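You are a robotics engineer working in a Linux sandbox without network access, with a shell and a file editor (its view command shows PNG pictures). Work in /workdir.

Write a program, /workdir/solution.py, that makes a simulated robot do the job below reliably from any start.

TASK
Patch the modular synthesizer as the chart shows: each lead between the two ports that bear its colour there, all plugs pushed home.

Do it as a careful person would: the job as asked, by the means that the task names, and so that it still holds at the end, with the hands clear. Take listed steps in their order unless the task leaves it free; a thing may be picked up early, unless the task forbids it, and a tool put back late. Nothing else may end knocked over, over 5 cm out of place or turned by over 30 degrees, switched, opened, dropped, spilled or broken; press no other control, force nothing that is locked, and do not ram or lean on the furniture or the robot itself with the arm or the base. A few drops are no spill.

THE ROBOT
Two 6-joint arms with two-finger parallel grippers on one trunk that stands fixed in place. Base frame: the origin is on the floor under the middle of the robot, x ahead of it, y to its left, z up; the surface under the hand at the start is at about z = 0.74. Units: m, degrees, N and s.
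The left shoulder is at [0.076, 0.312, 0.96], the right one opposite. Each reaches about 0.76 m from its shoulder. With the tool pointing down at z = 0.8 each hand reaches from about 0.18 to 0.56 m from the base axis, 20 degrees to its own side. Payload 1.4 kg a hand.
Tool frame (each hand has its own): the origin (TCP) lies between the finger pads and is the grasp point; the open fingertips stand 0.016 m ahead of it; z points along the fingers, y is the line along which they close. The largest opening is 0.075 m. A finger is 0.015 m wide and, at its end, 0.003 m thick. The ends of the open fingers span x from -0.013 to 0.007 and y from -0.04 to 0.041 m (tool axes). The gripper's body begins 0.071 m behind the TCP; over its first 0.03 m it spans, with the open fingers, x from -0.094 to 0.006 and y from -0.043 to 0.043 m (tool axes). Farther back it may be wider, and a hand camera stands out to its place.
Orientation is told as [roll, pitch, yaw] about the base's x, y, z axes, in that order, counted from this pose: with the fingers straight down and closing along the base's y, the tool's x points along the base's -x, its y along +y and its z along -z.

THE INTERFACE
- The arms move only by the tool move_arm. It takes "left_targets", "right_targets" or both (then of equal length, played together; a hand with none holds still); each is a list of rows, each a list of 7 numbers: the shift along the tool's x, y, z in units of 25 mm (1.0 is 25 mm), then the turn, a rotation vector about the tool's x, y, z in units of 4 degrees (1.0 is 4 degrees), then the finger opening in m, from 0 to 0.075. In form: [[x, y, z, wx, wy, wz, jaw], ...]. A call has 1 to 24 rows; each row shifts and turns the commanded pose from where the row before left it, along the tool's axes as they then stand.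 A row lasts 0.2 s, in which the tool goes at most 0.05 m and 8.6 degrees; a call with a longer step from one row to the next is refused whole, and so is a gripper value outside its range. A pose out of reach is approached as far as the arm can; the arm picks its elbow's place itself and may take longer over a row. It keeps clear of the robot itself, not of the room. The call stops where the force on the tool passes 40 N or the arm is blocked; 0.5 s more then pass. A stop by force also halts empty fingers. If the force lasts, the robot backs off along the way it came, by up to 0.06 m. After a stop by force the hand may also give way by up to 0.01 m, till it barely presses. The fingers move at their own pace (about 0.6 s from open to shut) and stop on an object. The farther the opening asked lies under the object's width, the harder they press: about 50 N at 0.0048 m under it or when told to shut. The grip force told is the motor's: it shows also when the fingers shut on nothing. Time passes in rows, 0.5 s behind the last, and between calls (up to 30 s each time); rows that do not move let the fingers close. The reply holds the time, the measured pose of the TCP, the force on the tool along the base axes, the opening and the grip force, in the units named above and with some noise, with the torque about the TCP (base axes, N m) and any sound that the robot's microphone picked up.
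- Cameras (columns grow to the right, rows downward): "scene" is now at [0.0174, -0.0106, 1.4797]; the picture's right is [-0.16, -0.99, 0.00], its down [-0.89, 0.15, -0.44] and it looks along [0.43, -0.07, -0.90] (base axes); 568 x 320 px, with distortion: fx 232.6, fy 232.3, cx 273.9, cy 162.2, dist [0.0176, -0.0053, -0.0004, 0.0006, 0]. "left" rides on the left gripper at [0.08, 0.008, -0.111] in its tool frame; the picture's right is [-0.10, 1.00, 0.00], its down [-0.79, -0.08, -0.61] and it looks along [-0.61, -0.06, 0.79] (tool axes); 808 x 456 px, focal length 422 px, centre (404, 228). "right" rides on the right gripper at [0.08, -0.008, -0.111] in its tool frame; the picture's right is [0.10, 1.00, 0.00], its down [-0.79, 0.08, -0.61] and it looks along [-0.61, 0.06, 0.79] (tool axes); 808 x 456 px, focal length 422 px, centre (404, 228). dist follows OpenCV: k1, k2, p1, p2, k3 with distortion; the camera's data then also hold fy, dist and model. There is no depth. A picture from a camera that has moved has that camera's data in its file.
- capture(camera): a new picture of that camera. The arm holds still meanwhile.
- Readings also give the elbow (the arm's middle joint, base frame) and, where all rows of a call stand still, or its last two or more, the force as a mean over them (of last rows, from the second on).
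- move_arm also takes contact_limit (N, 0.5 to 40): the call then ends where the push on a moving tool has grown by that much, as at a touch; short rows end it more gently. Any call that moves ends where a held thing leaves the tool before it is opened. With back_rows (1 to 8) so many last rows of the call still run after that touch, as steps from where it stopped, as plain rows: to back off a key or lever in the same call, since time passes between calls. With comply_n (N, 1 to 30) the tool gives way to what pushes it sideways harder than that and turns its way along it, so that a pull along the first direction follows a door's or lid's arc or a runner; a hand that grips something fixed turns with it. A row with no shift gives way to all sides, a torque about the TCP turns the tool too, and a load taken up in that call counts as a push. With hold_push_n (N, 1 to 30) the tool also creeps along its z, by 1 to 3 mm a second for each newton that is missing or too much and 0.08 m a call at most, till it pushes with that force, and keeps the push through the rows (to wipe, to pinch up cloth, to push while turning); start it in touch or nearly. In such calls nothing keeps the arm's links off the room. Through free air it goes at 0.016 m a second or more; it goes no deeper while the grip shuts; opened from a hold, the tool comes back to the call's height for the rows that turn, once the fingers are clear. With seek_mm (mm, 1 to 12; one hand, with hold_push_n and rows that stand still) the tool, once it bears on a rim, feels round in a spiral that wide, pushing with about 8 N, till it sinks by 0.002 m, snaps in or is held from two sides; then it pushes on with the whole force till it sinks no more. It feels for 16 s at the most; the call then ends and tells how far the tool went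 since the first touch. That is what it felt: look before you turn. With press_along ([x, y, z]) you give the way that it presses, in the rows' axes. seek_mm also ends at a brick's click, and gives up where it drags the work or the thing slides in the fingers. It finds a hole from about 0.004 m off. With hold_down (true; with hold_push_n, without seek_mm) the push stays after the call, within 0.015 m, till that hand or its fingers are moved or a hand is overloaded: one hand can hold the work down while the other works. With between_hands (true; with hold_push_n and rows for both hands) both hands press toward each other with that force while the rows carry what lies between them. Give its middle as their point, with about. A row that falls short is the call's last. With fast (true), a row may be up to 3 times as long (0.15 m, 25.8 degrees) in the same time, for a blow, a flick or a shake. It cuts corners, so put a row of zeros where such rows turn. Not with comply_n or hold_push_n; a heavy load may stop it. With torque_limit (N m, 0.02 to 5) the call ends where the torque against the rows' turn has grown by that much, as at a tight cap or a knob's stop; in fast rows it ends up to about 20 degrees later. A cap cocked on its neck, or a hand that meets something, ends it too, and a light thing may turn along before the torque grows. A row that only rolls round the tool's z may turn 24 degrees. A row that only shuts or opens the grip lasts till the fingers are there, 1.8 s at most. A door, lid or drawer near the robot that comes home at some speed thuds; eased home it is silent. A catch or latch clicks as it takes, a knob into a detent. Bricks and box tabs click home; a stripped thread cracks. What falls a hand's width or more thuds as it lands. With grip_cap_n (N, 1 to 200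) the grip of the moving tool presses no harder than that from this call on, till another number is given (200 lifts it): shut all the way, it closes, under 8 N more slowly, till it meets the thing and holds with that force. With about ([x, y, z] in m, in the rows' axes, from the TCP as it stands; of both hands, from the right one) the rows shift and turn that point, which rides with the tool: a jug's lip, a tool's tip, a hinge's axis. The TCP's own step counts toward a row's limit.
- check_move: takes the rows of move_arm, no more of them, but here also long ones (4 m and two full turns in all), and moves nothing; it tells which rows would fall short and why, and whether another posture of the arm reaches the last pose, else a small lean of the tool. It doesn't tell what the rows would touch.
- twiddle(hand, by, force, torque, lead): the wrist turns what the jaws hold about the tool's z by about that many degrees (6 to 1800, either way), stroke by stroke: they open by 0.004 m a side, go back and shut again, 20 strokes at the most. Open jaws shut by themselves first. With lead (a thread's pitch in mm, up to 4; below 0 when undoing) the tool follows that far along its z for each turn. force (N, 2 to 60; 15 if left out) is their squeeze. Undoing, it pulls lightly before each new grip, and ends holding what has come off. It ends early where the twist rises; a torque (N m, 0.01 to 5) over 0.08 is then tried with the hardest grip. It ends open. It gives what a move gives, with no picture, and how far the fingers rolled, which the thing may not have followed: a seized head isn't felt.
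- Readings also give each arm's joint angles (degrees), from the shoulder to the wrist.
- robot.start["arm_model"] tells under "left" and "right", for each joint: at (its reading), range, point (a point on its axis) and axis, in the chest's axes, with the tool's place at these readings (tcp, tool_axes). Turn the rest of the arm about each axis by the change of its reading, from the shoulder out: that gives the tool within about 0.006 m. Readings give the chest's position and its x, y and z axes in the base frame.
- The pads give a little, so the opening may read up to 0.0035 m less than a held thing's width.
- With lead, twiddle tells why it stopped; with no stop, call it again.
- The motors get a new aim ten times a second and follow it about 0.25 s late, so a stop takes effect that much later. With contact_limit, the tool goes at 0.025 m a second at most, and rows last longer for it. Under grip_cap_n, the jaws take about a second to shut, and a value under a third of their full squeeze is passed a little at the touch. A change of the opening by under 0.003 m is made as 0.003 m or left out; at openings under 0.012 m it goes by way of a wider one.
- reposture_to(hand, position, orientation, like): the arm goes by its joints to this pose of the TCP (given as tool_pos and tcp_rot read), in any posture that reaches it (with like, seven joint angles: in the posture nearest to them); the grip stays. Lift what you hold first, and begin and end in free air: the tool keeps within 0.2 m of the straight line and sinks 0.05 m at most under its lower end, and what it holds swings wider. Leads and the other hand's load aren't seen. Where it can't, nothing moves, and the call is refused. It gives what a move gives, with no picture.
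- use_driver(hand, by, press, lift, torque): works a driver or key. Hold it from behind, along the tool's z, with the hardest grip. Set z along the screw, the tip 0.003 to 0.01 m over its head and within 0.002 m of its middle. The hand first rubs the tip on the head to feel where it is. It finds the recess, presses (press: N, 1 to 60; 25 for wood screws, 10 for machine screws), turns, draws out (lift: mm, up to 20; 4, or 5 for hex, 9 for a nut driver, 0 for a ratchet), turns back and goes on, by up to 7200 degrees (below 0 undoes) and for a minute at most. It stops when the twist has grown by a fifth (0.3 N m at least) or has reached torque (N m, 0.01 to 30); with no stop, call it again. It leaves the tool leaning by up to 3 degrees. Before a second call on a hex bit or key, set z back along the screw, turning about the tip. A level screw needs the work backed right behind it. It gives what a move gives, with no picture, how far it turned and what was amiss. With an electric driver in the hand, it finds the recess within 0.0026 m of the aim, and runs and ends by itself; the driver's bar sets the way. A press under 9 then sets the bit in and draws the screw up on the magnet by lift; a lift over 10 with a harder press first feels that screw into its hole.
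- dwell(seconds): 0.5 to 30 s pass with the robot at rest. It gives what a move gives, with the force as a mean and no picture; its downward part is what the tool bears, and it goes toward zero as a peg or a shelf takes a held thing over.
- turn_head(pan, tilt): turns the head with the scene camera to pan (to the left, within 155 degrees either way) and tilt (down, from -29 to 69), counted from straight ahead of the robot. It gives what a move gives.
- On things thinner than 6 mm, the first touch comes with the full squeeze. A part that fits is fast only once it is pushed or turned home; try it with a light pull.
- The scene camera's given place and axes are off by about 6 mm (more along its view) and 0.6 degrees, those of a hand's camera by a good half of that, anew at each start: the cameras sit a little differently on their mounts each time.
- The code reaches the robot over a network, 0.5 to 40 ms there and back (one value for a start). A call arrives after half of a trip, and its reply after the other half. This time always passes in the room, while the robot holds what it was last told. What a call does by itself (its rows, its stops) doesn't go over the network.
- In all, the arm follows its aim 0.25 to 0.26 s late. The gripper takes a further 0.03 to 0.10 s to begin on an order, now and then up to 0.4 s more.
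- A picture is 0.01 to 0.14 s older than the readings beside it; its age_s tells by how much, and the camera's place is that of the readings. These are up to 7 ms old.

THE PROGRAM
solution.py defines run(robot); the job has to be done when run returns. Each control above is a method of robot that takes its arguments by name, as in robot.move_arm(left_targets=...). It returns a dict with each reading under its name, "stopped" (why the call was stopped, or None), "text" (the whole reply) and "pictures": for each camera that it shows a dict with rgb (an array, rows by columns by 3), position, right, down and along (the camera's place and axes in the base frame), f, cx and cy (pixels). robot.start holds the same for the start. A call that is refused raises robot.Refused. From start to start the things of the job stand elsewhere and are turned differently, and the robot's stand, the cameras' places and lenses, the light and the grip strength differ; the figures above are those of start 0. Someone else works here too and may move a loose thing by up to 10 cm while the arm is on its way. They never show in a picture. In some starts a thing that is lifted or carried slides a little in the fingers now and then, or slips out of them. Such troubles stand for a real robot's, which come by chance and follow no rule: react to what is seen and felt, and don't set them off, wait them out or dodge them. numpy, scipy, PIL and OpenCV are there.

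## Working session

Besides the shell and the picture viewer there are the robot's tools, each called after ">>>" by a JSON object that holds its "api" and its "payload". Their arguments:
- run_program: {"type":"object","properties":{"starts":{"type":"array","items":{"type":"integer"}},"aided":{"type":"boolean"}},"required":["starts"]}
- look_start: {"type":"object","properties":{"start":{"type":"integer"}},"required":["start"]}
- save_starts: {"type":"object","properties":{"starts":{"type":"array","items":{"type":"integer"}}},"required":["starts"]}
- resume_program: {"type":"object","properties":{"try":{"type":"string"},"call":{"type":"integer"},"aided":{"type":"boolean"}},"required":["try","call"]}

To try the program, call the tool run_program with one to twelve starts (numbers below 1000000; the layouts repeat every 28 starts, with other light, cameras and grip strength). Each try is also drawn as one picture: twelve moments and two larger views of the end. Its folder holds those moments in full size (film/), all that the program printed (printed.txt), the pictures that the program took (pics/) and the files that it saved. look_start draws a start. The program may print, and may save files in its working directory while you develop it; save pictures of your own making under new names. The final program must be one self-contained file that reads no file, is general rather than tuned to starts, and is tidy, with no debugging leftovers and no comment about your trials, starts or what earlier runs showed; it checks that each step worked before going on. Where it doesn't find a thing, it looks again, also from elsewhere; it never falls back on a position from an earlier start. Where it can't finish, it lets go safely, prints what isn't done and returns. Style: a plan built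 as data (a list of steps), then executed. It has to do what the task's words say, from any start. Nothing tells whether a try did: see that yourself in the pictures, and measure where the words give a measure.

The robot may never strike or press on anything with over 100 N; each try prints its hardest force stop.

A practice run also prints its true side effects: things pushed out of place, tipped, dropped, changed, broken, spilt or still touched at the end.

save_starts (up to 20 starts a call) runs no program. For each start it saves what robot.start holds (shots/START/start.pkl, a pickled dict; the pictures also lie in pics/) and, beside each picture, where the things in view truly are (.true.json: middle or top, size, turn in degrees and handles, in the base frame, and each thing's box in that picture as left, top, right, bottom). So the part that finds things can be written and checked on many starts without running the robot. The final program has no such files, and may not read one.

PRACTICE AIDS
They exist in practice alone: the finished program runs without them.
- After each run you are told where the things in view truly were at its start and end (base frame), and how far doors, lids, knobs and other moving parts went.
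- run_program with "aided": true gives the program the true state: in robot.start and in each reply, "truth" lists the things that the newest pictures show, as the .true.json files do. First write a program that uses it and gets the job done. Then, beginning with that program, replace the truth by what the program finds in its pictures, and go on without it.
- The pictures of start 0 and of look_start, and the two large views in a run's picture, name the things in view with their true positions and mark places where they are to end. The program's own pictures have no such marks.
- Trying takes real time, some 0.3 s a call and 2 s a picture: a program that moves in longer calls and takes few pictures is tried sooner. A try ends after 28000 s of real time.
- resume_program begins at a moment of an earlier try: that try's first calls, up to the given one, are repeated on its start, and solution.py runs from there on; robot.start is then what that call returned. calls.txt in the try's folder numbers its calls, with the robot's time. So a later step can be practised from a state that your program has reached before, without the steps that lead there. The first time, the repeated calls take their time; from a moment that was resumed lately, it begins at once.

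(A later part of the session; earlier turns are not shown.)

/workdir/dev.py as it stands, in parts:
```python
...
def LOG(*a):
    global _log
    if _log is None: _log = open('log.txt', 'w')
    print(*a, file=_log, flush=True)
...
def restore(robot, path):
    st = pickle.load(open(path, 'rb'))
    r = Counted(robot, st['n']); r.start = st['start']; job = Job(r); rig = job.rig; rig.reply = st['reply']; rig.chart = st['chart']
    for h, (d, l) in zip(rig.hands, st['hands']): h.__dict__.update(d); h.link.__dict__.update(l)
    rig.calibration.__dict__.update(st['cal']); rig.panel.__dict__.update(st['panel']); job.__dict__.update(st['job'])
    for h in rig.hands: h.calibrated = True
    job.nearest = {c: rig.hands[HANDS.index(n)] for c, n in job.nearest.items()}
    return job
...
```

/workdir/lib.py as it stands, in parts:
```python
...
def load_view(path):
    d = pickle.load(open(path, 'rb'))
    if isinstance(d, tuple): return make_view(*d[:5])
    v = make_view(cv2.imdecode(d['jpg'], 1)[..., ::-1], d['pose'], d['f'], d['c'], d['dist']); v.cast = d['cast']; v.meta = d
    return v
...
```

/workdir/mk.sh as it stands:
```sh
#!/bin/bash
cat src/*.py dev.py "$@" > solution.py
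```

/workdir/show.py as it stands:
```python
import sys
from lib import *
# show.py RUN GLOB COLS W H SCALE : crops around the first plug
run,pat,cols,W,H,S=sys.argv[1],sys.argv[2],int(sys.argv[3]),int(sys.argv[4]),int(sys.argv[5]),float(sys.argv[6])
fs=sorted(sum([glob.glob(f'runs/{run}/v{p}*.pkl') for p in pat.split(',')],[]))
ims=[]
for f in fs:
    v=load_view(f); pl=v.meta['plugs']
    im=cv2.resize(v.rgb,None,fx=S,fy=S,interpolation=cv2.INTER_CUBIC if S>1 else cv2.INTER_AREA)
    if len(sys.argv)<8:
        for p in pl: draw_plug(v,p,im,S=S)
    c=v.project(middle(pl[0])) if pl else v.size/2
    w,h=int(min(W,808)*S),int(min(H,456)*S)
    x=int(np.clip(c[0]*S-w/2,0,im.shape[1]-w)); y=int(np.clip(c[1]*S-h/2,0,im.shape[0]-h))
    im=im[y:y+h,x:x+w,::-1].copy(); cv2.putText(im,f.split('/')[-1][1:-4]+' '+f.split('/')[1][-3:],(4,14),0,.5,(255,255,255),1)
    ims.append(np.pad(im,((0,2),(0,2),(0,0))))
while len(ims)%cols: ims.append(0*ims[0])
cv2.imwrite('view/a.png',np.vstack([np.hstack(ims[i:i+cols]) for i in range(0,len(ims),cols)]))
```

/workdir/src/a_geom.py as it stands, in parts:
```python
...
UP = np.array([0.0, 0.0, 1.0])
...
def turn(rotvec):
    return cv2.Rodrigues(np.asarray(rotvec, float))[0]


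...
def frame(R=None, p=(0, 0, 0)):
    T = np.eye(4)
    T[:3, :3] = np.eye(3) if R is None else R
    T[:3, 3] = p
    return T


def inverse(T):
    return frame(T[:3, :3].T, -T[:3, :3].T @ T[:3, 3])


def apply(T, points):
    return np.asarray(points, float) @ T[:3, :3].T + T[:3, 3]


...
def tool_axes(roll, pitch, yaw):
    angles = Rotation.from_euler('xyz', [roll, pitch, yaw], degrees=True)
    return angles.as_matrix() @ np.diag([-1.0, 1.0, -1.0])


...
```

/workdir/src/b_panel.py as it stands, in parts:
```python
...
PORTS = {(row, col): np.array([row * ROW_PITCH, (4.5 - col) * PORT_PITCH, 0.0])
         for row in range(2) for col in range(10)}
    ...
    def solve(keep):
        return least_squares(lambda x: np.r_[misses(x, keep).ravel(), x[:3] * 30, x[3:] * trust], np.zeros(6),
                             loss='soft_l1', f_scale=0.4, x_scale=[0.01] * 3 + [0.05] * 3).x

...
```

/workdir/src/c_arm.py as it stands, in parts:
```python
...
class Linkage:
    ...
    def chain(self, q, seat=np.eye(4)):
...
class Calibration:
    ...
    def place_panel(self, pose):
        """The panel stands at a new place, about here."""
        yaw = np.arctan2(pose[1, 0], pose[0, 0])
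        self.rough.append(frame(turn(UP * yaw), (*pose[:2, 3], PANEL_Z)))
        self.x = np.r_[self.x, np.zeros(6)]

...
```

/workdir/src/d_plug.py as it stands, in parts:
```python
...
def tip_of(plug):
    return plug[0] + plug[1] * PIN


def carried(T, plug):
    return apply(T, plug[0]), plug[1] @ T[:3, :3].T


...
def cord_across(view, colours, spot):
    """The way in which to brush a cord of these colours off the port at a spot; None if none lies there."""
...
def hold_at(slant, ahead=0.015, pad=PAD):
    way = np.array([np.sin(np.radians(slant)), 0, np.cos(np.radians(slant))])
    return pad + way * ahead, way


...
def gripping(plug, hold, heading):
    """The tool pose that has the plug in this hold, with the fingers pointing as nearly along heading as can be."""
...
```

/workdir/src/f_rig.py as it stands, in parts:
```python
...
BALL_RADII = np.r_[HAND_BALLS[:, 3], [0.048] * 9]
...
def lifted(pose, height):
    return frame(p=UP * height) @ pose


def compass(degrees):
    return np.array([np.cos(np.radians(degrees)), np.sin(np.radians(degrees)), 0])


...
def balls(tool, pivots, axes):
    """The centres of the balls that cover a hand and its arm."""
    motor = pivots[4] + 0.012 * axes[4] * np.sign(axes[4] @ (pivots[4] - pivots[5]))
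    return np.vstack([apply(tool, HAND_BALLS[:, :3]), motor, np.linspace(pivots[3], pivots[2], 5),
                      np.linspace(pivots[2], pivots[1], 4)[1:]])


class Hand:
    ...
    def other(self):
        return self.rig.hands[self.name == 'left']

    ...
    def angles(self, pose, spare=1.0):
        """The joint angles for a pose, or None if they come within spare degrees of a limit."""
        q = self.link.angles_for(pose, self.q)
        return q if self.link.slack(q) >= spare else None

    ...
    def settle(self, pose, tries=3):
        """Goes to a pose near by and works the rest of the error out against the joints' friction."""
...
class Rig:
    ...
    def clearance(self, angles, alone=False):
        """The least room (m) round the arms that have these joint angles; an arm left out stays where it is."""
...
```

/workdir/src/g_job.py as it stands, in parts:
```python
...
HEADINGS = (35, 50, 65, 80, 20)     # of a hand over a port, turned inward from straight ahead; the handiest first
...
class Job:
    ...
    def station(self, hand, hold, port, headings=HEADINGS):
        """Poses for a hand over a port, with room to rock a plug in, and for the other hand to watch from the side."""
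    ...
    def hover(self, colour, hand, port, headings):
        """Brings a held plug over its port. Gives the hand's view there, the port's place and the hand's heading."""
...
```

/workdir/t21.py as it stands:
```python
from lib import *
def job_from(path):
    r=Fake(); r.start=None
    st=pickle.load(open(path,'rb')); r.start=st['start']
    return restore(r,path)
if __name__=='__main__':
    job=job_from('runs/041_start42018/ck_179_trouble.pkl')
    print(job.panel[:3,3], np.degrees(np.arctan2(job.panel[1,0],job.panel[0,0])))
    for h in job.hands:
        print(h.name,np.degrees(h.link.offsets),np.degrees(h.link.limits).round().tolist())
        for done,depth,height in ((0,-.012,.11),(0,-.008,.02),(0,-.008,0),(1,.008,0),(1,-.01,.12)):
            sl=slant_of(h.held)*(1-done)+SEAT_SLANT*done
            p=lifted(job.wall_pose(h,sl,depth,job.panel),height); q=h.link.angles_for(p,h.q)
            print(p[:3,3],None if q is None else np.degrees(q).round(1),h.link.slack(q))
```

View /workdir/view/a.png

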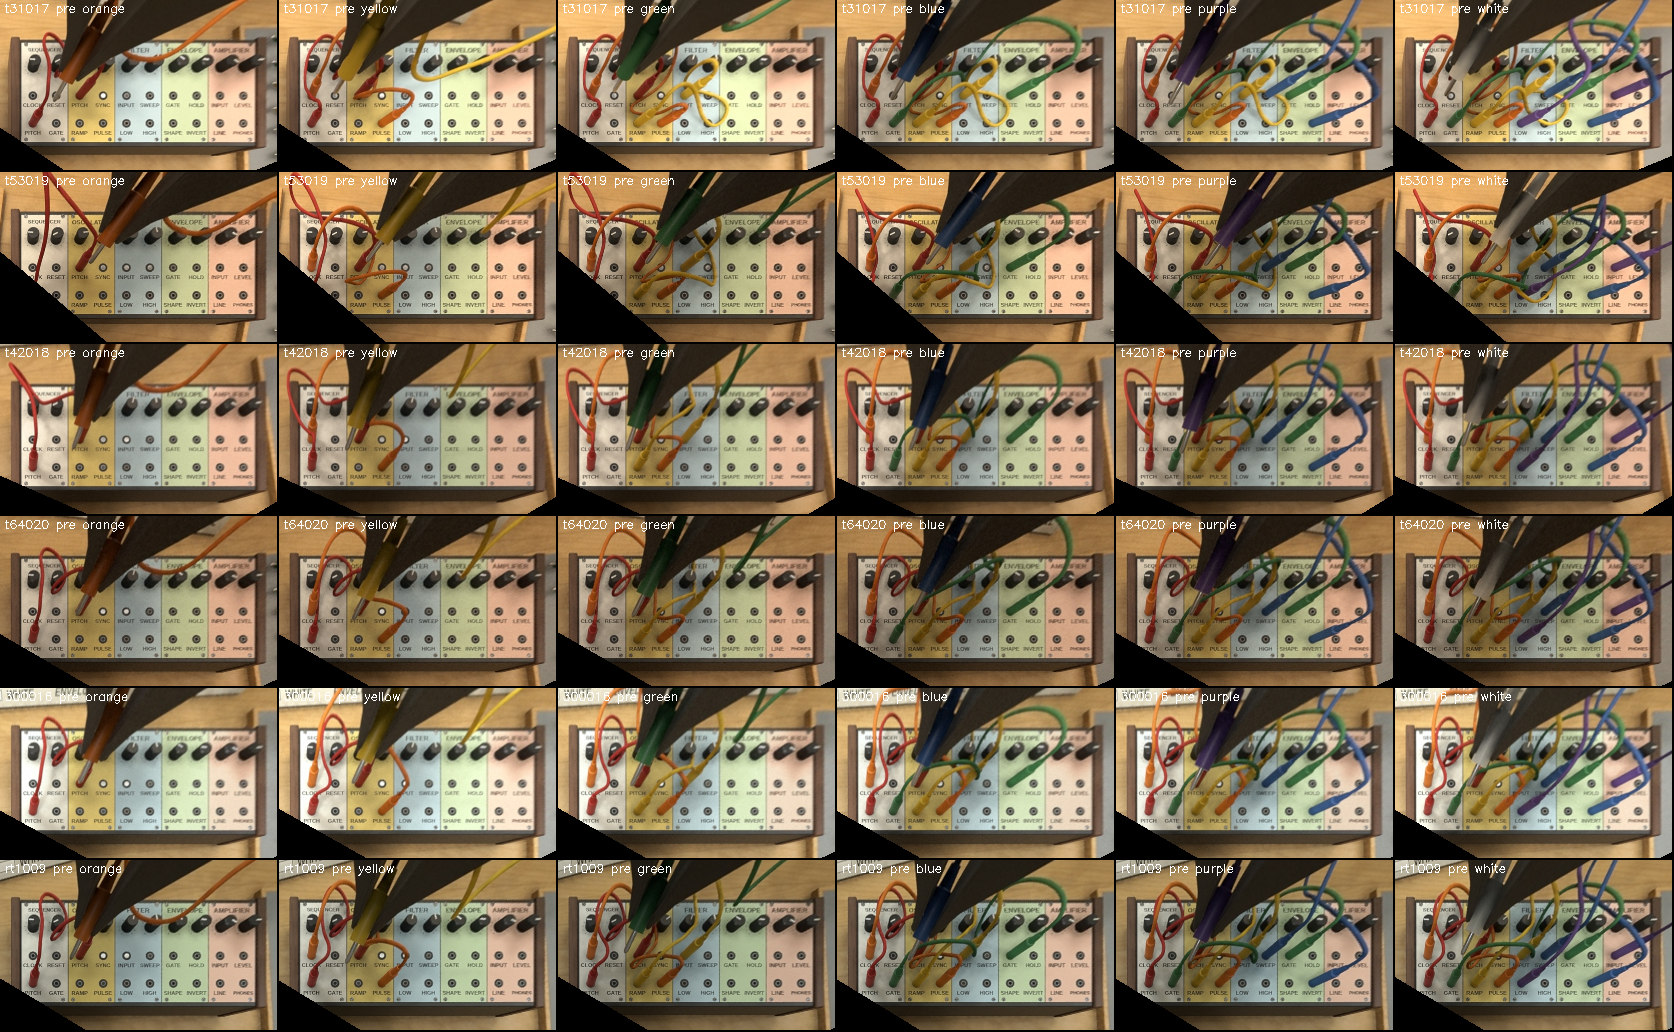

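```bash
cd /workdir && for r in 044_start53019 044_start42018; do echo == $r; awk '/^======= yellow/{p=1} /^======= green/{p=0} p' runs/$r/log.txt | grep "hold\|caught\|TROUBLE\|plug yellow\|CHECKPOINT [ptw]\|cord" | cut -c1-120; done; ls runs/044_start53019 | grep yellow | tr '\n' ' '; ls runs/044_start31017 | grep yellow | tr '\n' ' '
```

```text
== 044_start53019
   plug yellow 0.74 [ 0.3707 -0.2742  0.753 ] [ 0.09  1.   -0.02] 
   plug yellow 0.74 [ 0.3325 -0.2709  0.7529] [ 0.09  1.   -0.03] 
   plug yellow 0.71 [ 0.3332 -0.2716  0.755 ] [ 0.1   0.99 -0.05] 
   plug yellow 0.67 [ 0.372  -0.2742  0.7517] [0.1  0.99 0.03] 
   plug yellow 0.72 [ 0.3329 -0.2717  0.7568] [ 0.08  0.99 -0.06] 
   plug yellow 0.69 [ 0.371  -0.2747  0.7564] [ 0.13  0.99 -0.07] 
CHECKPOINT picked 161
   caught 0.62 64.8 [14.1  0.7]
CHECKPOINT taken 176
   hold left 0.71 [ 7.9  0.1 19.6] 62.4 [14.1  1.2] tilt 50.3 
   hold right 0.78 [ 7.5  0.1 20.2] 56.3 [14.1  0.4] tilt 44.4 
CHECKPOINT wall 181
   hold left 0.67 [ 0.6  0.2 26.3] 28.5 [14.8  2.8] tilt 16.5 
   hold right 0.76 [ 1.7  0.2 24.9] 25.6 [14.1  0.4] tilt 14.0 
CHECKPOINT turned 188
   hold left 0.54 [ 0.6 -0.3 25.9] 30.8 [14.3  3.1] tilt 2.5 
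#199 move_arm t=270.0 {'hold_push_n': 24, 'about': [0.0006477711334455741, -0.0002789716657024674, 0.025875180314962012]
   hold right 0.64 [ 1.7  0.  25.1] 25.5 [14.2  0.5] tilt 0.6 
   cord 276
#220 move_arm t=290.3 {'hold_push_n': 24, 'about': [0.0016556525293621297, 2.5294440762219815e-05, 0.025059698144472967]
== 044_start42018
   plug yellow 0.7 [ 0.3826 -0.3423  0.7529] [0.02 1.   0.07] 
   plug yellow 0.68 [ 0.4204 -0.3437  0.7544] [ 0.04  1.   -0.03] 
   plug yellow 0.72 [ 0.3828 -0.3416  0.7559] [ 0.02  1.   -0.04] 
   plug yellow 0.69 [ 0.4213 -0.3422  0.7538] [0.05 1.   0.04] 
   plug yellow 0.74 [ 0.3826 -0.3421  0.7549] [ 0.03  1.   -0.03] 
   plug yellow 0.71 [ 0.4201 -0.3433  0.7561] [ 0.04  1.   -0.04] 
CHECKPOINT picked 161
   caught 0.58 62.8 [15.4 -0.9]
CHECKPOINT taken 174
   hold left 0.68 [ 9.9 -0.2 18.7] 60.4 [15.4 -1. ] tilt 48.5 
   hold right 0.71 [ 6.3  0.2 19.5] 56.7 [12.7  0.6] tilt 45.0 
CHECKPOINT wall 179
   hold left 0.65 [ 2.8 -0.1 24.9] 30.2 [14.5  0.6] tilt 18.6 
   hold right 0.63 [ 1.9  0.2 23.6] 30.3 [13.   0.8] tilt 18.8 
CHECKPOINT turned 186
   hold left 0.62 [ 2.7  0.  25.2] 30.4 [14.8  0.8] tilt 0.8 
#196 move_arm t=263.9 {'hold_push_n': 24, 'about': [0.0027458644668369196, 6.004876525344747e-06, 0.025171553852850706]}
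   hold right 0.62 [ 1.8 -0.  23.4] 32.3 [12.7  1.2] tilt 2.6 
#210 move_arm t=280.1 {'hold_push_n': 24, 'about': [0.0017956265094392528, -4.37293412697318e-05, 0.023364531284402506]}
v0149_loose_yellow.pkl v0151_loose_yellow.pkl v0153_loose_yellow.pkl v0155_loose_yellow.pkl v0165_hang_yellow.pkl v0167_hang_yellow.pkl v0169_hang_yellow.pkl v0171_hang_yellow.pkl v0176_caught_yellow.pkl v0180_before_yellow_left+.pkl v0180_before_yellow_left.pkl v0180_before_yellow_right+.pkl v0180_before_yellow_right.pkl v0188_after_yellow_left+.pkl v0188_after_yellow_left.pkl v0188_after_yellow_right+.pkl v0188_after_yellow_right.pkl v0191_seat_yellow_left+.pkl v0191_seat_yellow_left.pkl v0205_seat_yellow_right+.pkl v0205_seat_yellow_right.pkl v0169_loose_yellow.pkl v0171_loose_yellow.pkl v0173_loose_yellow.pkl v0175_loose_yellow.pkl v0184_hang_yellow.pkl v0186_hang_yellow.pkl v0188_hang_yellow.pkl v0192_caught_yellow.pkl v0196_before_yellow_left+.pkl v0196_before_yellow_left.pkl v0196_before_yellow_right+.pkl v0196_before_yellow_right.pkl v0205_after_yellow_left+.pkl v0205_after_yellow_left.pkl v0205_after_yellow_right+.pkl v0205_after_yellow_right.pkl v0210_hang_yellow.pkl v0212_hang_yellow.pkl v0214_hang_yellow.pkl v0216_hang_yellow.pkl v0218_hang_yellow.pkl v0220_hang_yellow.pkl v0222_hang_yellow.pkl v0224_hang_yellow.pkl v0226_hang_yellow.pkl v0228_hang_yellow.pkl v0235_hang_yellow.pkl v0241_hang_yellow.pkl v0243_hang_yellow.pkl v0245_hang_yellow.pkl v0247_hang_yellow.pkl v0249_hang_yellow.pkl v0253_caught_yellow.pkl v0257_before_yellow_left+.pkl v0257_before_yellow_left.pkl v0257_before_yellow_right+.pkl v0257_before_yellow_right.pkl v0262_hang_yellow.pkl v0268_hang_yellow.pkl v0274_hang_yellow.pkl v0276_hang_yellow.pkl v0278_hang_yellow.pkl v0282_caught_yellow.pkl v0286_before_yellow_left+.pkl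 v0286_before_yellow_left.pkl v0286_before_yellow_right+.pkl v0286_before_yellow_right.pkl v0289_seat_yellow_left+.pkl v0289_seat_yellow_left.pkl v0303_seat_yellow_right+.pkl v0303_seat_yellow_right.pkl 
```

```bash
cd /workdir && cat > t33.py <<'EOF'
from lib import *
import sys
fs=sys.argv[2:]; cols=int(sys.argv[1]); ims=[]
for f in fs:
    v=load_view(glob.glob('runs/'+f+'.pkl')[0]); im=cv2.resize(v.rgb,None,fx=.66,fy=.66,interpolation=cv2.INTER_AREA)[...,::-1].copy()
    cv2.putText(im,f[4:],(4,14),0,.45,(255,255,255),1); ims.append(np.pad(im,((0,2),(0,2),(0,0))))
while len(ims)%cols: ims.append(0*ims[0])
cv2.imwrite('view/a.png',np.vstack([np.hstack(ims[i:i+cols]) for i in range(0,len(ims),cols)]))
EOF
python3 t33.py 3 044_start53019/v0188_after_yellow_left 044_start53019/v0191_seat_yellow_left+ 044_start53019/v0205_seat_yellow_right 044_start42018/v0186_after_yellow_left '044_start42018/v01*_seat_yellow_left+' '044_start42018/v020*_seat_yellow_right' 044_start31017/v0286_before_yellow_left 044_start31017/v0289_seat_yellow_left+ 044_start31017/v0303_seat_yellow_right
```

```text
(no output)
```

View /workdir/view/a.png

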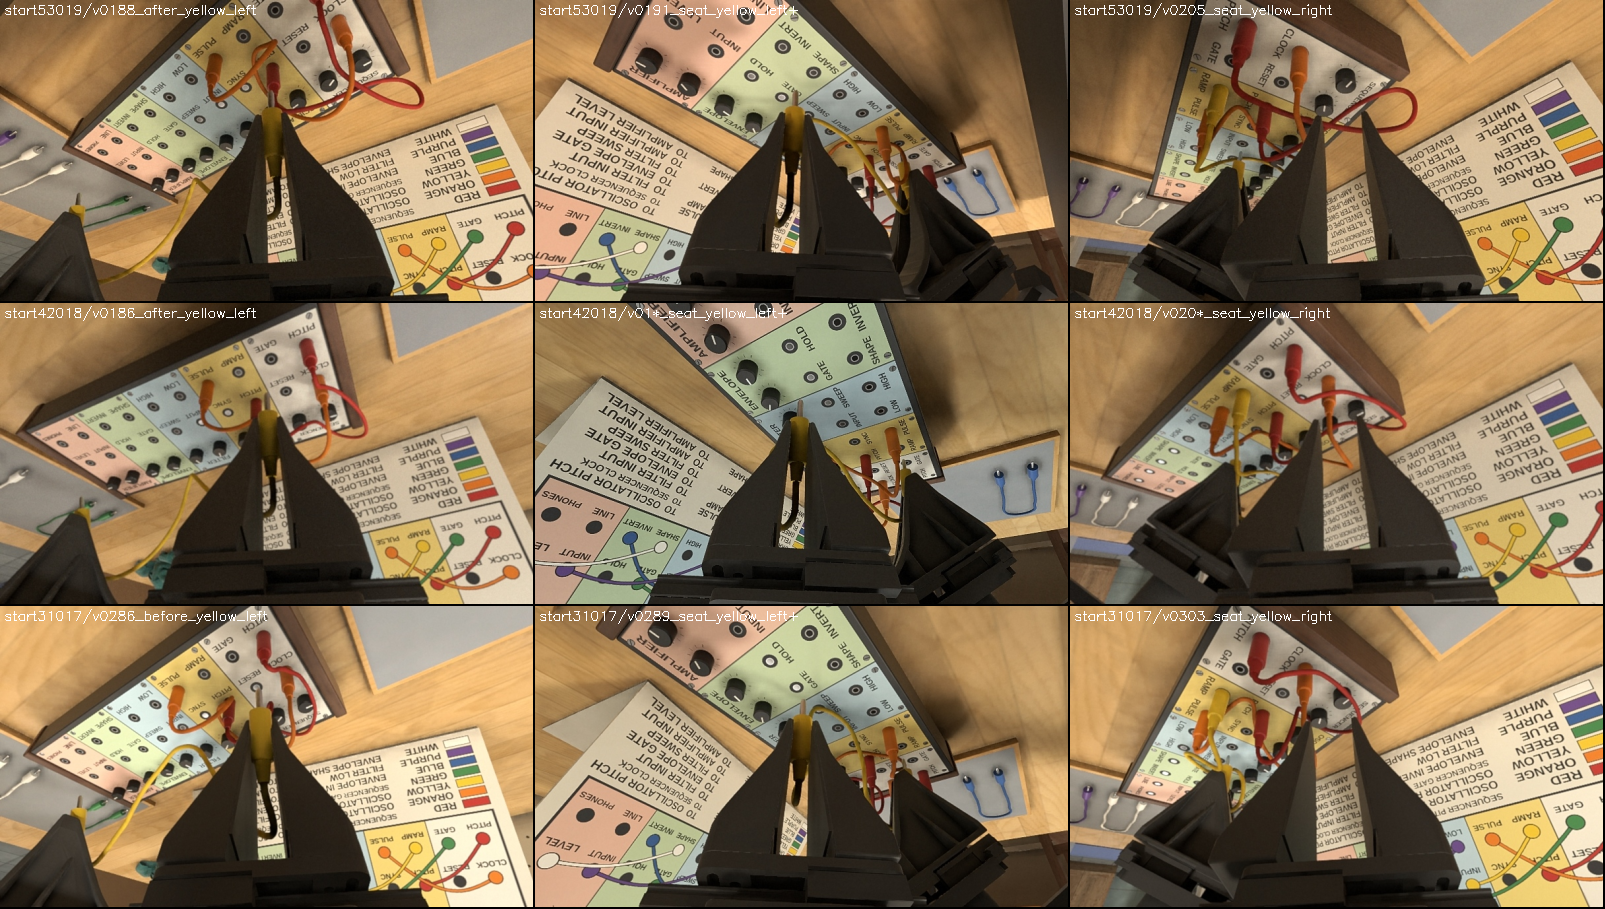

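```bash
cd /workdir && cat > x2.py <<'EOF'

def run(robot):
    job = restore(robot, '/workdir/runs/044_start31017/ck_473_over.pkl'); rig = job.rig; L, R = job.hands
    rig.moved = True; rig.pops = 0
    def probe(by):
        rows = L.rows([frame(p=np.array(by) * (k + 1) / 20) @ L.commanded for k in range(20)])
        r = robot.check_move(left_targets=rows)
        LOG('probe', by, r['text'][:330].replace('\n', ' '))
    for by in ((0, 0, -0.08), (0, -0.08, 0), (-0.08, 0, 0), (-0.04, -0.04, -0.06), (0.04, 0, -0.08), (0, 0.04, -0.08), (0, 0.1, -0.08)):
        try: probe(by)
        except Exception as e: LOG('ERR', repr(e))
    port = (1, 5)
    def brush(hand, spot, way, far):
        for along, height in ((-0.008, 0.008), (-0.008, 0.0015), (0.003, 0.0015), (far, 0.0012), (far - 0.004, 0.008)):
            miss = spot + along * way + height * UP - tip_of(carried(hand.pose, hand.held))
            hand.settle(frame(p=miss) @ hand.pose, 2)
    way0 = None
    for sign, far in ((1, 0.013), (-1, 0.015), (-1, 0.028), (1, 0.025), (0, 0)):
        view, spot, heading = job.hover('blue', L, port, HEADINGS)
        aside = cord_across(view, {'yellow'}, apply(job.panel, PORTS[port]))
        LOG('ASIDE', aside)
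        way0 = aside if way0 is None else way0
        if sign: brush(L, spot, way0 * sign, far)
EOF
./mk.sh x2.py
```

```text
(no output)
```

>>> {"api": "resume_program", "payload": {"try": "044_start31017", "call": 473}}

```text
start 31017: the program ran to its end; ended at 625 s after 67 calls; force stops 0; side effects: blue patch a is still touched; blue patch b is still touched; blue patch is still touched; picture: runs/047_start31017/film.png
truly, at the start (base frame, m): red patch lead middle [0.38, 0.246, 0.751]; red plug middle [0.357, 0.151, 0.754], turned 29.0 degrees; red plug middle [0.395, 0.149, 0.754], turned 87.0 degrees; orange patch lead middle [0.452, 0.244, 0.751]; orange plug middle [0.429, 0.148, 0.754], turned 36.0 degrees; orange plug middle [0.467, 0.146, 0.754], turned 159.0 degrees; yellow patch lead middle [0.406, -0.466, 0.751]; yellow plug middle [0.385, -0.37, 0.754], turned 93.0 degrees; yellow plug middle [0.423, -0.37, 0.754], turned 145.0 degrees; green patch lead middle [0.476, -0.465, 0.751]; green plug middle [0.455, -0.369, 0.754], turned 166.0 degrees; green plug middle [0.493, -0.368, 0.754], turned 22.0 degrees; blue patch lead middle [0.308, 0.25, 0.751]; blue plug middle [0.285, 0.154, 0.754], turned 35.0 degrees; blue plug middle [0.323, 0.152, 0.754], turned 47.0 degrees; purple patch lead middle [0.266, -0.47, 0.751]
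truly, at the end (base frame, m): red patch lead middle [0.406, 0.008, 0.809]; red plug middle [0.351, 0.027, 0.799], turned 158.0 degrees; red plug middle [0.386, -0.034, 0.799], turned 95.0 degrees; orange patch lead middle [0.394, -0.033, 0.818]; orange plug middle [0.349, -0.065, 0.799], turned 112.0 degrees; yellow patch lead middle [0.366, -0.096, 0.81]; yellow plug middle [0.385, -0.095, 0.799], turned 45.0 degrees; yellow plug middle [0.35, -0.034, 0.8], turned 145.0 degrees; green patch lead middle [0.4, -0.092, 0.824]; green plug middle [0.385, -0.156, 0.799], turned 33.0 degrees; green plug middle [0.35, -0.003, 0.799], turned 116.0 degrees; blue patch lead middle [0.434, -0.188, 0.888]; blue plug middle [0.391, -0.271, 0.867], turned 142.0 degrees; blue plug middle [0.383, -0.125, 0.827], turned 136.0 degrees; purple patch lead middle [0.266, -0.47, 0.751]; purple plug middle [0.245, -0.374, 0.754], turned 36.0 degrees
```

```bash
cd /workdir && grep "probe\|ERR\|ASIDE\|cord\|tip - port" runs/047_start31017/log.txt | cut -c1-420; python3 show.py 047_start31017 '*seat_blue_left' 3 500 330 1 raw
```

```text
probe (0, 0, -0.08) left hand would fall short: row 11, 12, 13, 14, 15, 16, 17, 18, 19, 20 (row 11: the arm would meet the other arm; short by 0.004 m and 0.0 degrees; another posture of the arm reaches the last pose)
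probe (0, -0.08, 0) left hand would fall short: row 10, 11, 12, 13, 14, 15, 16, 17, 18, 19, 20 (row 10: the arm can't take that pose from this posture; short by 0.003 m and 0.0 degrees; no clear posture reaches the last pose from here; it does with the tool turned by [-9.0, -12.0, -1.0] degrees about the base axes)
probe (-0.08, 0, 0) every row is in reach
probe (-0.04, -0.04, -0.06) left hand would fall short: row 9, 10, 11, 12, 13, 14, 15, 16, 17, 18, 19, 20 (row 9: the arm would meet the other arm; short by 0.004 m and 0.0 degrees; no clear posture reaches the last pose from here; it does with the tool turned by [-11.0, 9.0, -5.0] degrees about the base axes)
probe (0.04, 0, -0.08) every row is in reach
probe (0, 0.04, -0.08) every row is in reach
probe (0, 0.1, -0.08) every row is in reach
   tip - port [-4.8 -0.5 12.9] [-0.02  0.02 -1.  ]
   cord 233
ASIDE [ 0.9581603  -0.28623214  0.        ]
   tip - port [-2.5  0.4 12.5] [-0.01  0.   -1.  ]
   cord 260
ASIDE [-0.93715656  0.34890912  0.        ]
   tip - port [-5.2 -2.  13.6] [-0.01  0.   -1.  ]
   cord 219
ASIDE [-0.90081276  0.43420775  0.        ]
   tip - port [-4.1 -0.9 13.8] [ 0.   -0.01 -1.  ]
   cord 160
ASIDE [-0.87551987  0.48318211  0.        ]
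   tip - port [-1.3  0.5 14.2] [ 0.   -0.01 -1.  ]
   cord 228
ASIDE [-0.91208569  0.40999963  0.        ]
```

View /workdir/view/a.png

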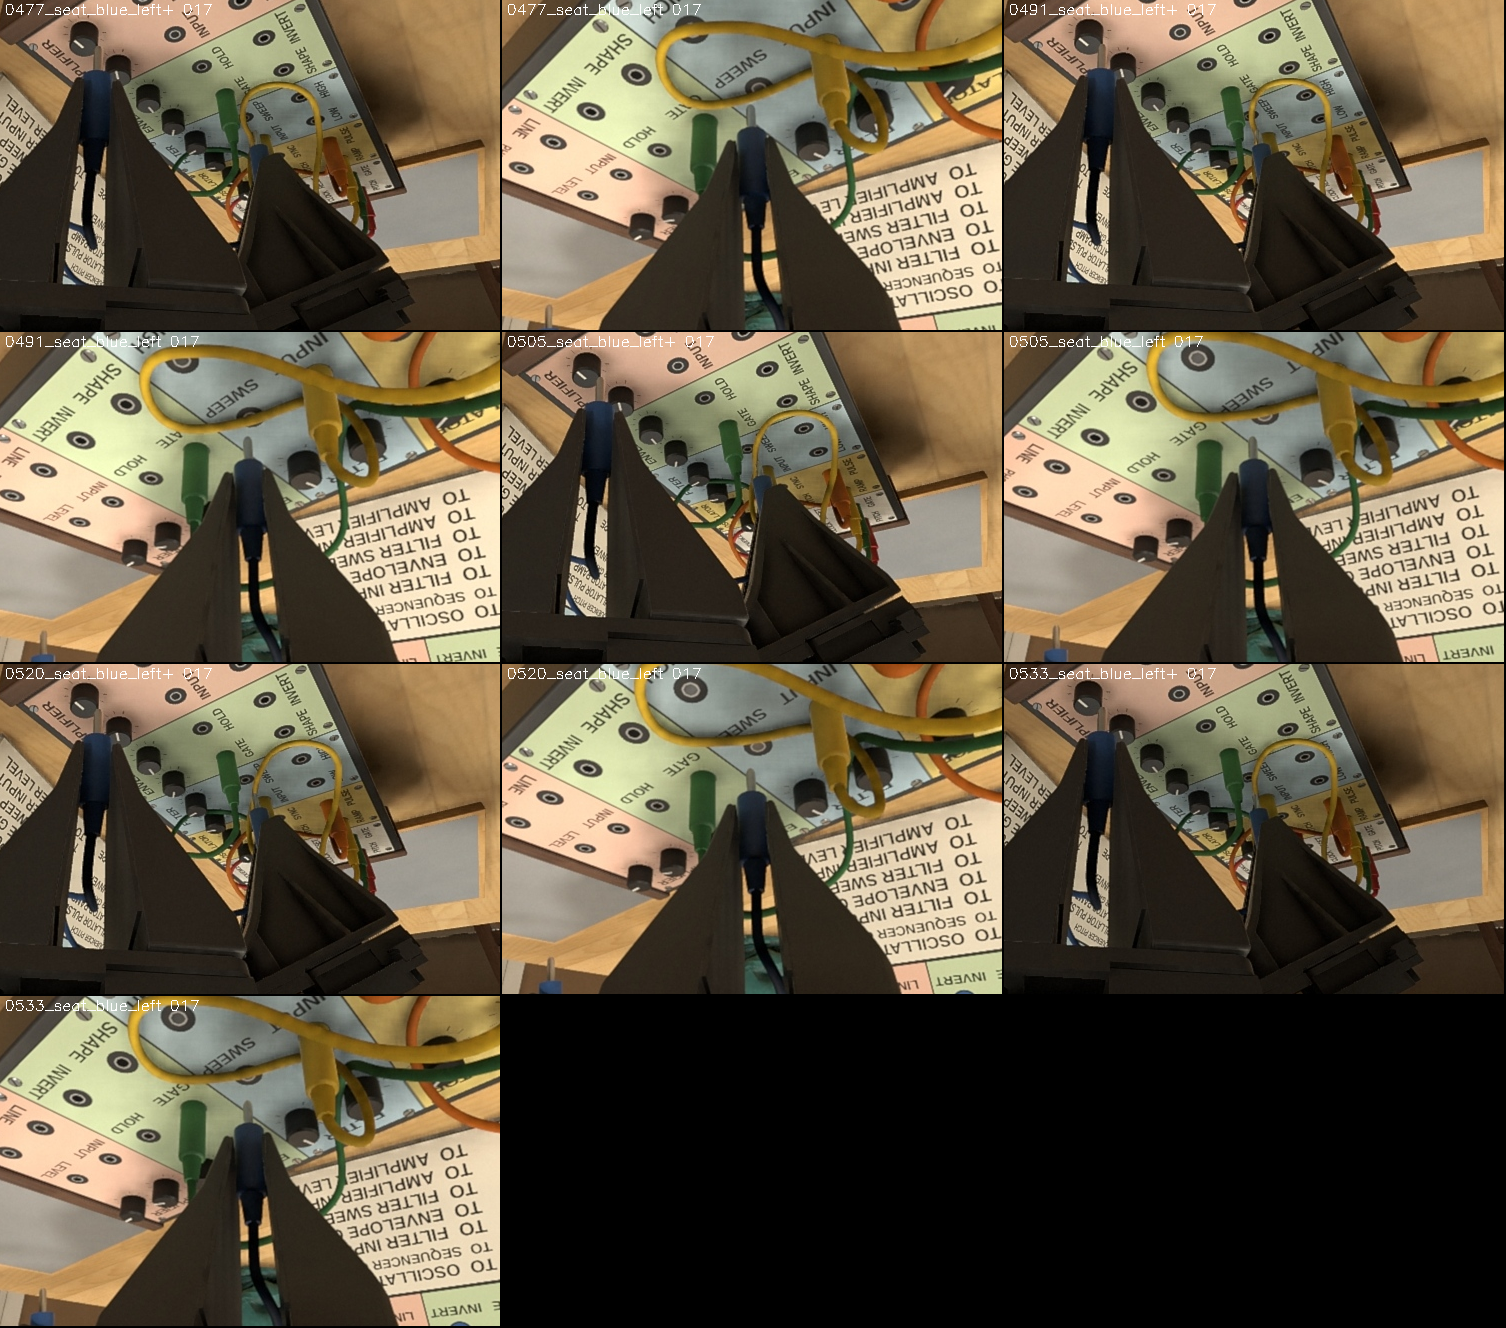

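```bash
cd /workdir && cat > t30.py <<'EOF'
from t21 import *
job=job_from('runs/044_start31017/ck_473_over.pkl')
rig=job.rig; L,R=job.hands
names=['f0','f1','body','body2','wrist','cam','cammount','motor']+['fore%d'%i for i in range(5)]+['up%d'%i for i in range(3)]
for by in ((0,0,0),(0,0,-.04),(0,0,-.044),(-.016,-.016,-.024),(-.018,-.018,-.027),(0,-.036,0),(.04,0,-.08),(0,.04,-.08)):
    q=L.link.solve(frame(p=by)@L.commanded,L.q)
    a=balls(*L.link.chain(q)); b=balls(*R.link.chain(R.q))
    d=np.linalg.norm(a[:,None]-b[None],axis=2)-BALL_RADII[:,None]-BALL_RADII
    o=np.dstack(np.unravel_index(np.argsort(d.ravel()),d.shape))[0][:3]
    print(by,[(names[i],names[j],round(d[i,j],3)) for i,j in o], round(rig.clearance({L:q}),3))
print(R.told, L.told)
st=job.station(L,L.held,(1,5)); print(st[L][:3,3],st[R][:3,3])
EOF
python3 t30.py
```

```text
(0, 0, 0) [('motor', 'body', np.float64(0.02)), ('motor', 'body2', np.float64(0.031)), ('body', 'body', np.float64(0.034))] 0.02
(0, 0, -0.04) [('motor', 'body', np.float64(0.01)), ('motor', 'body2', np.float64(0.035)), ('wrist', 'body', np.float64(0.047))] 0.01
(0, 0, -0.044) [('motor', 'body', np.float64(0.009)), ('motor', 'body2', np.float64(0.036)), ('wrist', 'body', np.float64(0.046))] 0.009
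(-0.016, -0.016, -0.024) [('motor', 'body', np.float64(-0.002)), ('motor', 'body2', np.float64(0.016)), ('body', 'body', np.float64(0.03))] -0.002
(-0.018, -0.018, -0.027) [('motor', 'body', np.float64(-0.004)), ('motor', 'body2', np.float64(0.014)), ('body', 'body', np.float64(0.03))] -0.004Traceback (most recent call last):
  File "/workdir/t30.py", line 7, in <module>
    a=balls(*L.link.chain(q)); b=balls(*R.link.chain(R.q))
             ~~~~~~~~~~~~^^^
  File "<string>", line 297, in chain
TypeError: unsupported operand type(s) for -: 'NoneType' and 'float'
```

```bash
cd /workdir && cat t22.py | head -40; python3 -c "
import pickle; d=pickle.load(open('/workdir/layouts.pkl','rb')); print(type(d), len(d)); print(d[21] if not isinstance(d,dict) else list(d.items())[21])"
```

```text
from t21 import *
import sys
job=job_from('runs/041_start42018/ck_179_trouble.pkl'); rig=job.rig
def setp(x,y,yaw):
    rig.calibration.place_panel(frame(turn(UP*np.radians(yaw)),(x,y,PANEL_Z))); rig.chart=chart_pose(max(x+0.19,0.50),y*0.5,0)
def sl(h,p): return int(h.link.slack(h.link.angles_for(p,h.q)))
if __name__=='__main__':
  for x,y,yaw in [(.26,0,6),(.26,-.08,-8),(.26,.05,0),(.35,-.11,0),(.36,-.04,-10),(.38,-.05,6),(.38,-.06,-12),(.39,-.12,-10),(.39,0.03,10),(.42,-.05,0),(.35,-.16,0),(.35,.1,0)]:
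    setp(x,y,yaw); print('---',x,y,yaw)
    for h in job.hands:
        cal=[sl(h,h.aimed_at(apply(job.panel,(0.03,yy*h.side,0)),d,b*h.side,dip)) for yy,d,b,dip in ((0, .28, 0, 56), (-.05, .22, -35, 55), (.06, .2, -80, 62),(0, .24, -10, 42), (.05, .22, 20, 60))]
        h.held=hold_at(64)
        wall=[sl(h,h.in_reach(lifted(job.wall_pose(h,s,d,job.panel),z))) for s,d,z in ((64,-.012,.11),(64,-.008,.02),(21,.008,0),(21,-.01,.12))]
        fac=[sl(h,job.facing(z)[h]) for z in (.12,.19)]
        st=[]
        for port in PORTS:
            if (port[1]<=5 if h.side>0 else port[1]>=2):
                try: o=job.station(h,hold_at(28),port); st.append('.' if min(sl(h,h.in_reach(lifted(o[h],.08))),sl(h.other,h.other.in_reach(lifted(o[h.other],.03))))>1 else 'h')
                except Trouble: st.append('X')
        print(h.name[0],'cal',cal,'wall',wall,'fac',fac,''.join(st))
<class 'dict'> 28
(21, (array([[ 1.   ,  0.   ,  0.   ,  0.348],
       [ 0.   ,  1.   ,  0.   , -0.108],
       [ 0.   ,  0.   ,  1.   ,  0.788],
       [ 0.   ,  0.   ,  0.   ,  1.   ]]), array([[ 0.48445621,  0.24740396, -0.83910277,  0.63446432],
       [-0.12370198,  0.96891242,  0.21425811, -0.03478295],
       [ 0.8660254 ,  0.        ,  0.5       ,  0.86643971],
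       [ 0.        ,  0.        ,  0.        ,  1.        ]])))
```

```bash
cd /workdir && cat > t34.py <<'EOF'
from t21 import *
import sys, collections
LOG=lambda *a: None
job=job_from('runs/044_start31017/ck_473_over.pkl'); rig=job.rig; L,R=job.hands
lay=pickle.load(open('layouts.pkl','rb'))
leads={'red':((0,0),(1,2)),'orange':((1,0),(0,3)),'yellow':((0,2),(1,4)),'green':((0,1),(1,6)),'blue':((1,5),(0,7)),'purple':((0,4),(1,8)),'white':((0,6),(1,9))}
for h in job.hands: h.link.offsets=np.zeros(6); h.link.base=np.zeros(6)
def evalopt(hand,port,heading,w,slant=26):
    side,spot=hand.side,apply(job.panel,PORTS[port]); apart,ahead,bearing,roll,up=w
    a=gripping((spot+UP*0.024,-UP),hold_at(slant),compass(-heading*side))
    b=frame(tool_axes(roll*side,-18,bearing*side),spot+(ahead,-apart*side,up))
    rocked=frame(turn(np.radians([0,-8,0])),(0,0,0.018))
    qs={hand:hand.angles(a@rocked,6),hand.other:hand.other.angles(b,6)}
    if any(q is None for q in qs.values()): return -1
    return rig.clearance(qs)
def seen(w):
    apart,ahead,bearing,roll,up=w
    b=frame(tool_axes(roll,-18,bearing),np.array((ahead,-apart,up))); c=apply(inverse(b@R.link.camera),(0,0,0.024))
    return (c[:2]/c[2]*422+(404,228)).round(), round(c[2],2)
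if __name__=='__main__':
  W=eval(sys.argv[1])
  for w in W:
    res=[]
    for k in (0,2,5,9,15,16,17,18,21,27):
        rig.calibration.place_panel(lay[k][0]); rig.chart=lay[k][1]
        for ports in leads.values():
            for hand,port in zip(job.hands,ports):
                res.append([evalopt(hand,port,hd,w) for hd in (35,50)])
    res=np.array(res)
    print(w,seen(w),'ok35 %.2f'%(res[:,0]>=.018).mean(),'ok35|50 %.2f'%(res.max(1)>=.018).mean(),'unreach %.2f'%(res.max(1)<-.5).mean(),'min',np.sort(res.max(1)[res.max(1)>-.5])[:3])
EOF
time python3 t34.py "[(.15,0,45,0,.09),(.17,0,45,0,.09),(.15,.04,45,0,.09),(.17,.04,45,0,.09),(.17,.04,60,0,.09),(.19,.04,50,0,.09),(.15,.04,45,15,.09),(.15,.04,45,-15,.09),(.17,.04,45,0,.11)]"
```

```text
(0.15, 0, 45, 0, 0.09) (array([557., 243.]), np.float64(0.27)) ok35 0.85 ok35|50 0.91 unreach 0.00 min [-0.017 -0.014 -0.012]
(0.17, 0, 45, 0, 0.09) (array([570., 256.]), np.float64(0.28)) ok35 0.85 ok35|50 0.91 unreach 0.00 min [-0.017 -0.014 -0.012]
(0.15, 0.04, 45, 0, 0.09) (array([623., 221.]), np.float64(0.25)) ok35 0.85 ok35|50 0.91 unreach 0.00 min [-0.017 -0.014 -0.012]
(0.17, 0.04, 45, 0, 0.09) (array([634., 236.]), np.float64(0.26)) ok35 0.85 ok35|50 0.91 unreach 0.00 min [-0.017 -0.014 -0.012]
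(0.17, 0.04, 60, 0, 0.09) (array([565., 261.]), np.float64(0.29)) ok35 0.85 ok35|50 0.91 unreach 0.00 min [-0.017 -0.014 -0.012]
(0.19, 0.04, 50, 0, 0.09) (array([617., 259.]), np.float64(0.28)) ok35 0.85 ok35|50 0.91 unreach 0.00 min [-0.017 -0.014 -0.012]
(0.15, 0.04, 45, 15, 0.09) (array([562., 188.]), np.float64(0.27)) ok35 0.85 ok35|50 0.91 unreach 0.00 min [-0.017 -0.014 -0.012]
(0.15, 0.04, 45, -15, 0.09) (array([687., 267.]), np.float64(0.22)) ok35 0.85 ok35|50 0.91 unreach 0.00 min [-0.017 -0.014 -0.012]
(0.17, 0.04, 45, 0, 0.11) (array([625., 210.]), np.float64(0.27)) ok35 0.85 ok35|50 0.91 unreach 0.00 min [-0.017 -0.014 -0.012]
real	0m14.803s
user	0m14.893s
sys	0m0.092s
```

```bash
cd /workdir && cat > t35.py <<'EOF'
from t34 import *
rng=np.random.default_rng(0)
def armroom(hand,port,heading,w,slant):
    side,spot=hand.side,apply(job.panel,PORTS[port]); apart,ahead,bearing,roll,up=w
    a=gripping((spot+UP*0.024,-UP),hold_at(slant),compass(-heading*side))
    b=frame(tool_axes(roll*side,-18,bearing*side),spot+(ahead,-apart*side,up))
    rocked=frame(turn(np.radians([0,-8,0])),(0,0,0.018))
    out=[]
    for pa in (a@rocked, lifted(a,-0.04), a):
        qs={hand:hand.angles(pa,6),hand.other:hand.other.angles(b,6)}
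        if any(q is None for q in qs.values()): return [-1]*3
        x,y=[balls(*h.link.chain(q)) for h,q in qs.items()]
        out.append((np.linalg.norm(x[:,None]-y[None],axis=2)-BALL_RADII[:,None]-BALL_RADII).min())
    return out
for w in eval(sys.argv[1]):
    res=[]; rng=np.random.default_rng(0)
    for k in (0,9,16,18,21,21,21,27):
        rig.calibration.place_panel(lay[k][0]); rig.chart=lay[k][1]
        for h in job.hands: h.link.offsets=np.radians(rng.normal(size=6)*[.3,.3,.3,3,3,3])
        for ports in leads.values():
            for hand,port in zip(job.hands,ports): res.append(armroom(hand,port,35,w,rng.uniform(15,32)))
    res=np.array(res); ok=res[:,0]>-.5
    print(w,seen(w),'unreach %.2f'%(1-ok.mean()),'pct 0,5,50',np.percentile(res[ok],[0,5,50],axis=0).T.round(3).tolist())
EOF
python3 t35.py "[(.15,0,45,0,.09),(.17,0,45,0,.09),(.15,.04,45,0,.09),(.17,.04,45,0,.09),(.17,.04,60,0,.09),(.19,.04,50,0,.09),(.15,.04,45,15,.09),(.15,.04,45,-15,.09),(.17,.04,45,0,.11)]"
```

```text
(0.15, 0, 45, 0, 0.09) (array([557., 243.]), np.float64(0.27)) unreach 0.00 pct 0,5,50 [[0.015, 0.021, 0.041], [-0.0, 0.007, 0.029], [0.006, 0.011, 0.032]]
(0.17, 0, 45, 0, 0.09) (array([570., 256.]), np.float64(0.28)) unreach 0.00 pct 0,5,50 [[0.035, 0.04, 0.06], [0.02, 0.027, 0.05], [0.026, 0.031, 0.05]]
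(0.15, 0.04, 45, 0, 0.09) (array([623., 221.]), np.float64(0.25)) unreach 0.00 pct 0,5,50 [[0.024, 0.031, 0.051], [0.008, 0.01, 0.038], [0.012, 0.018, 0.041]]
(0.17, 0.04, 45, 0, 0.09) (array([634., 236.]), np.float64(0.26)) unreach 0.00 pct 0,5,50 [[0.042, 0.05, 0.068], [0.027, 0.03, 0.057], [0.032, 0.036, 0.059]]
(0.17, 0.04, 60, 0, 0.09) (array([565., 261.]), np.float64(0.29)) unreach 0.00 pct 0,5,50 [[0.039, 0.046, 0.065], [0.024, 0.027, 0.054], [0.029, 0.034, 0.057]]
(0.19, 0.04, 50, 0, 0.09) (array([617., 259.]), np.float64(0.28)) unreach 0.00 pct 0,5,50 [[0.06, 0.067, 0.086], [0.045, 0.048, 0.075], [0.05, 0.054, 0.077]]
(0.15, 0.04, 45, 15, 0.09) (array([562., 188.]), np.float64(0.27)) unreach 0.00 pct 0,5,50 [[0.042, 0.052, 0.069], [0.026, 0.03, 0.058], [0.031, 0.039, 0.06]]
(0.15, 0.04, 45, -15, 0.09) (array([687., 267.]), np.float64(0.22)) unreach 0.00 pct 0,5,50 [[-0.001, 0.007, 0.025], [-0.015, -0.009, 0.017], [-0.021, -0.011, 0.009]]
(0.17, 0.04, 45, 0, 0.11) (array([625., 210.]), np.float64(0.27)) unreach 0.00 pct 0,5,50 [[0.044, 0.047, 0.071], [0.026, 0.03, 0.057], [0.028, 0.033, 0.058]]
```

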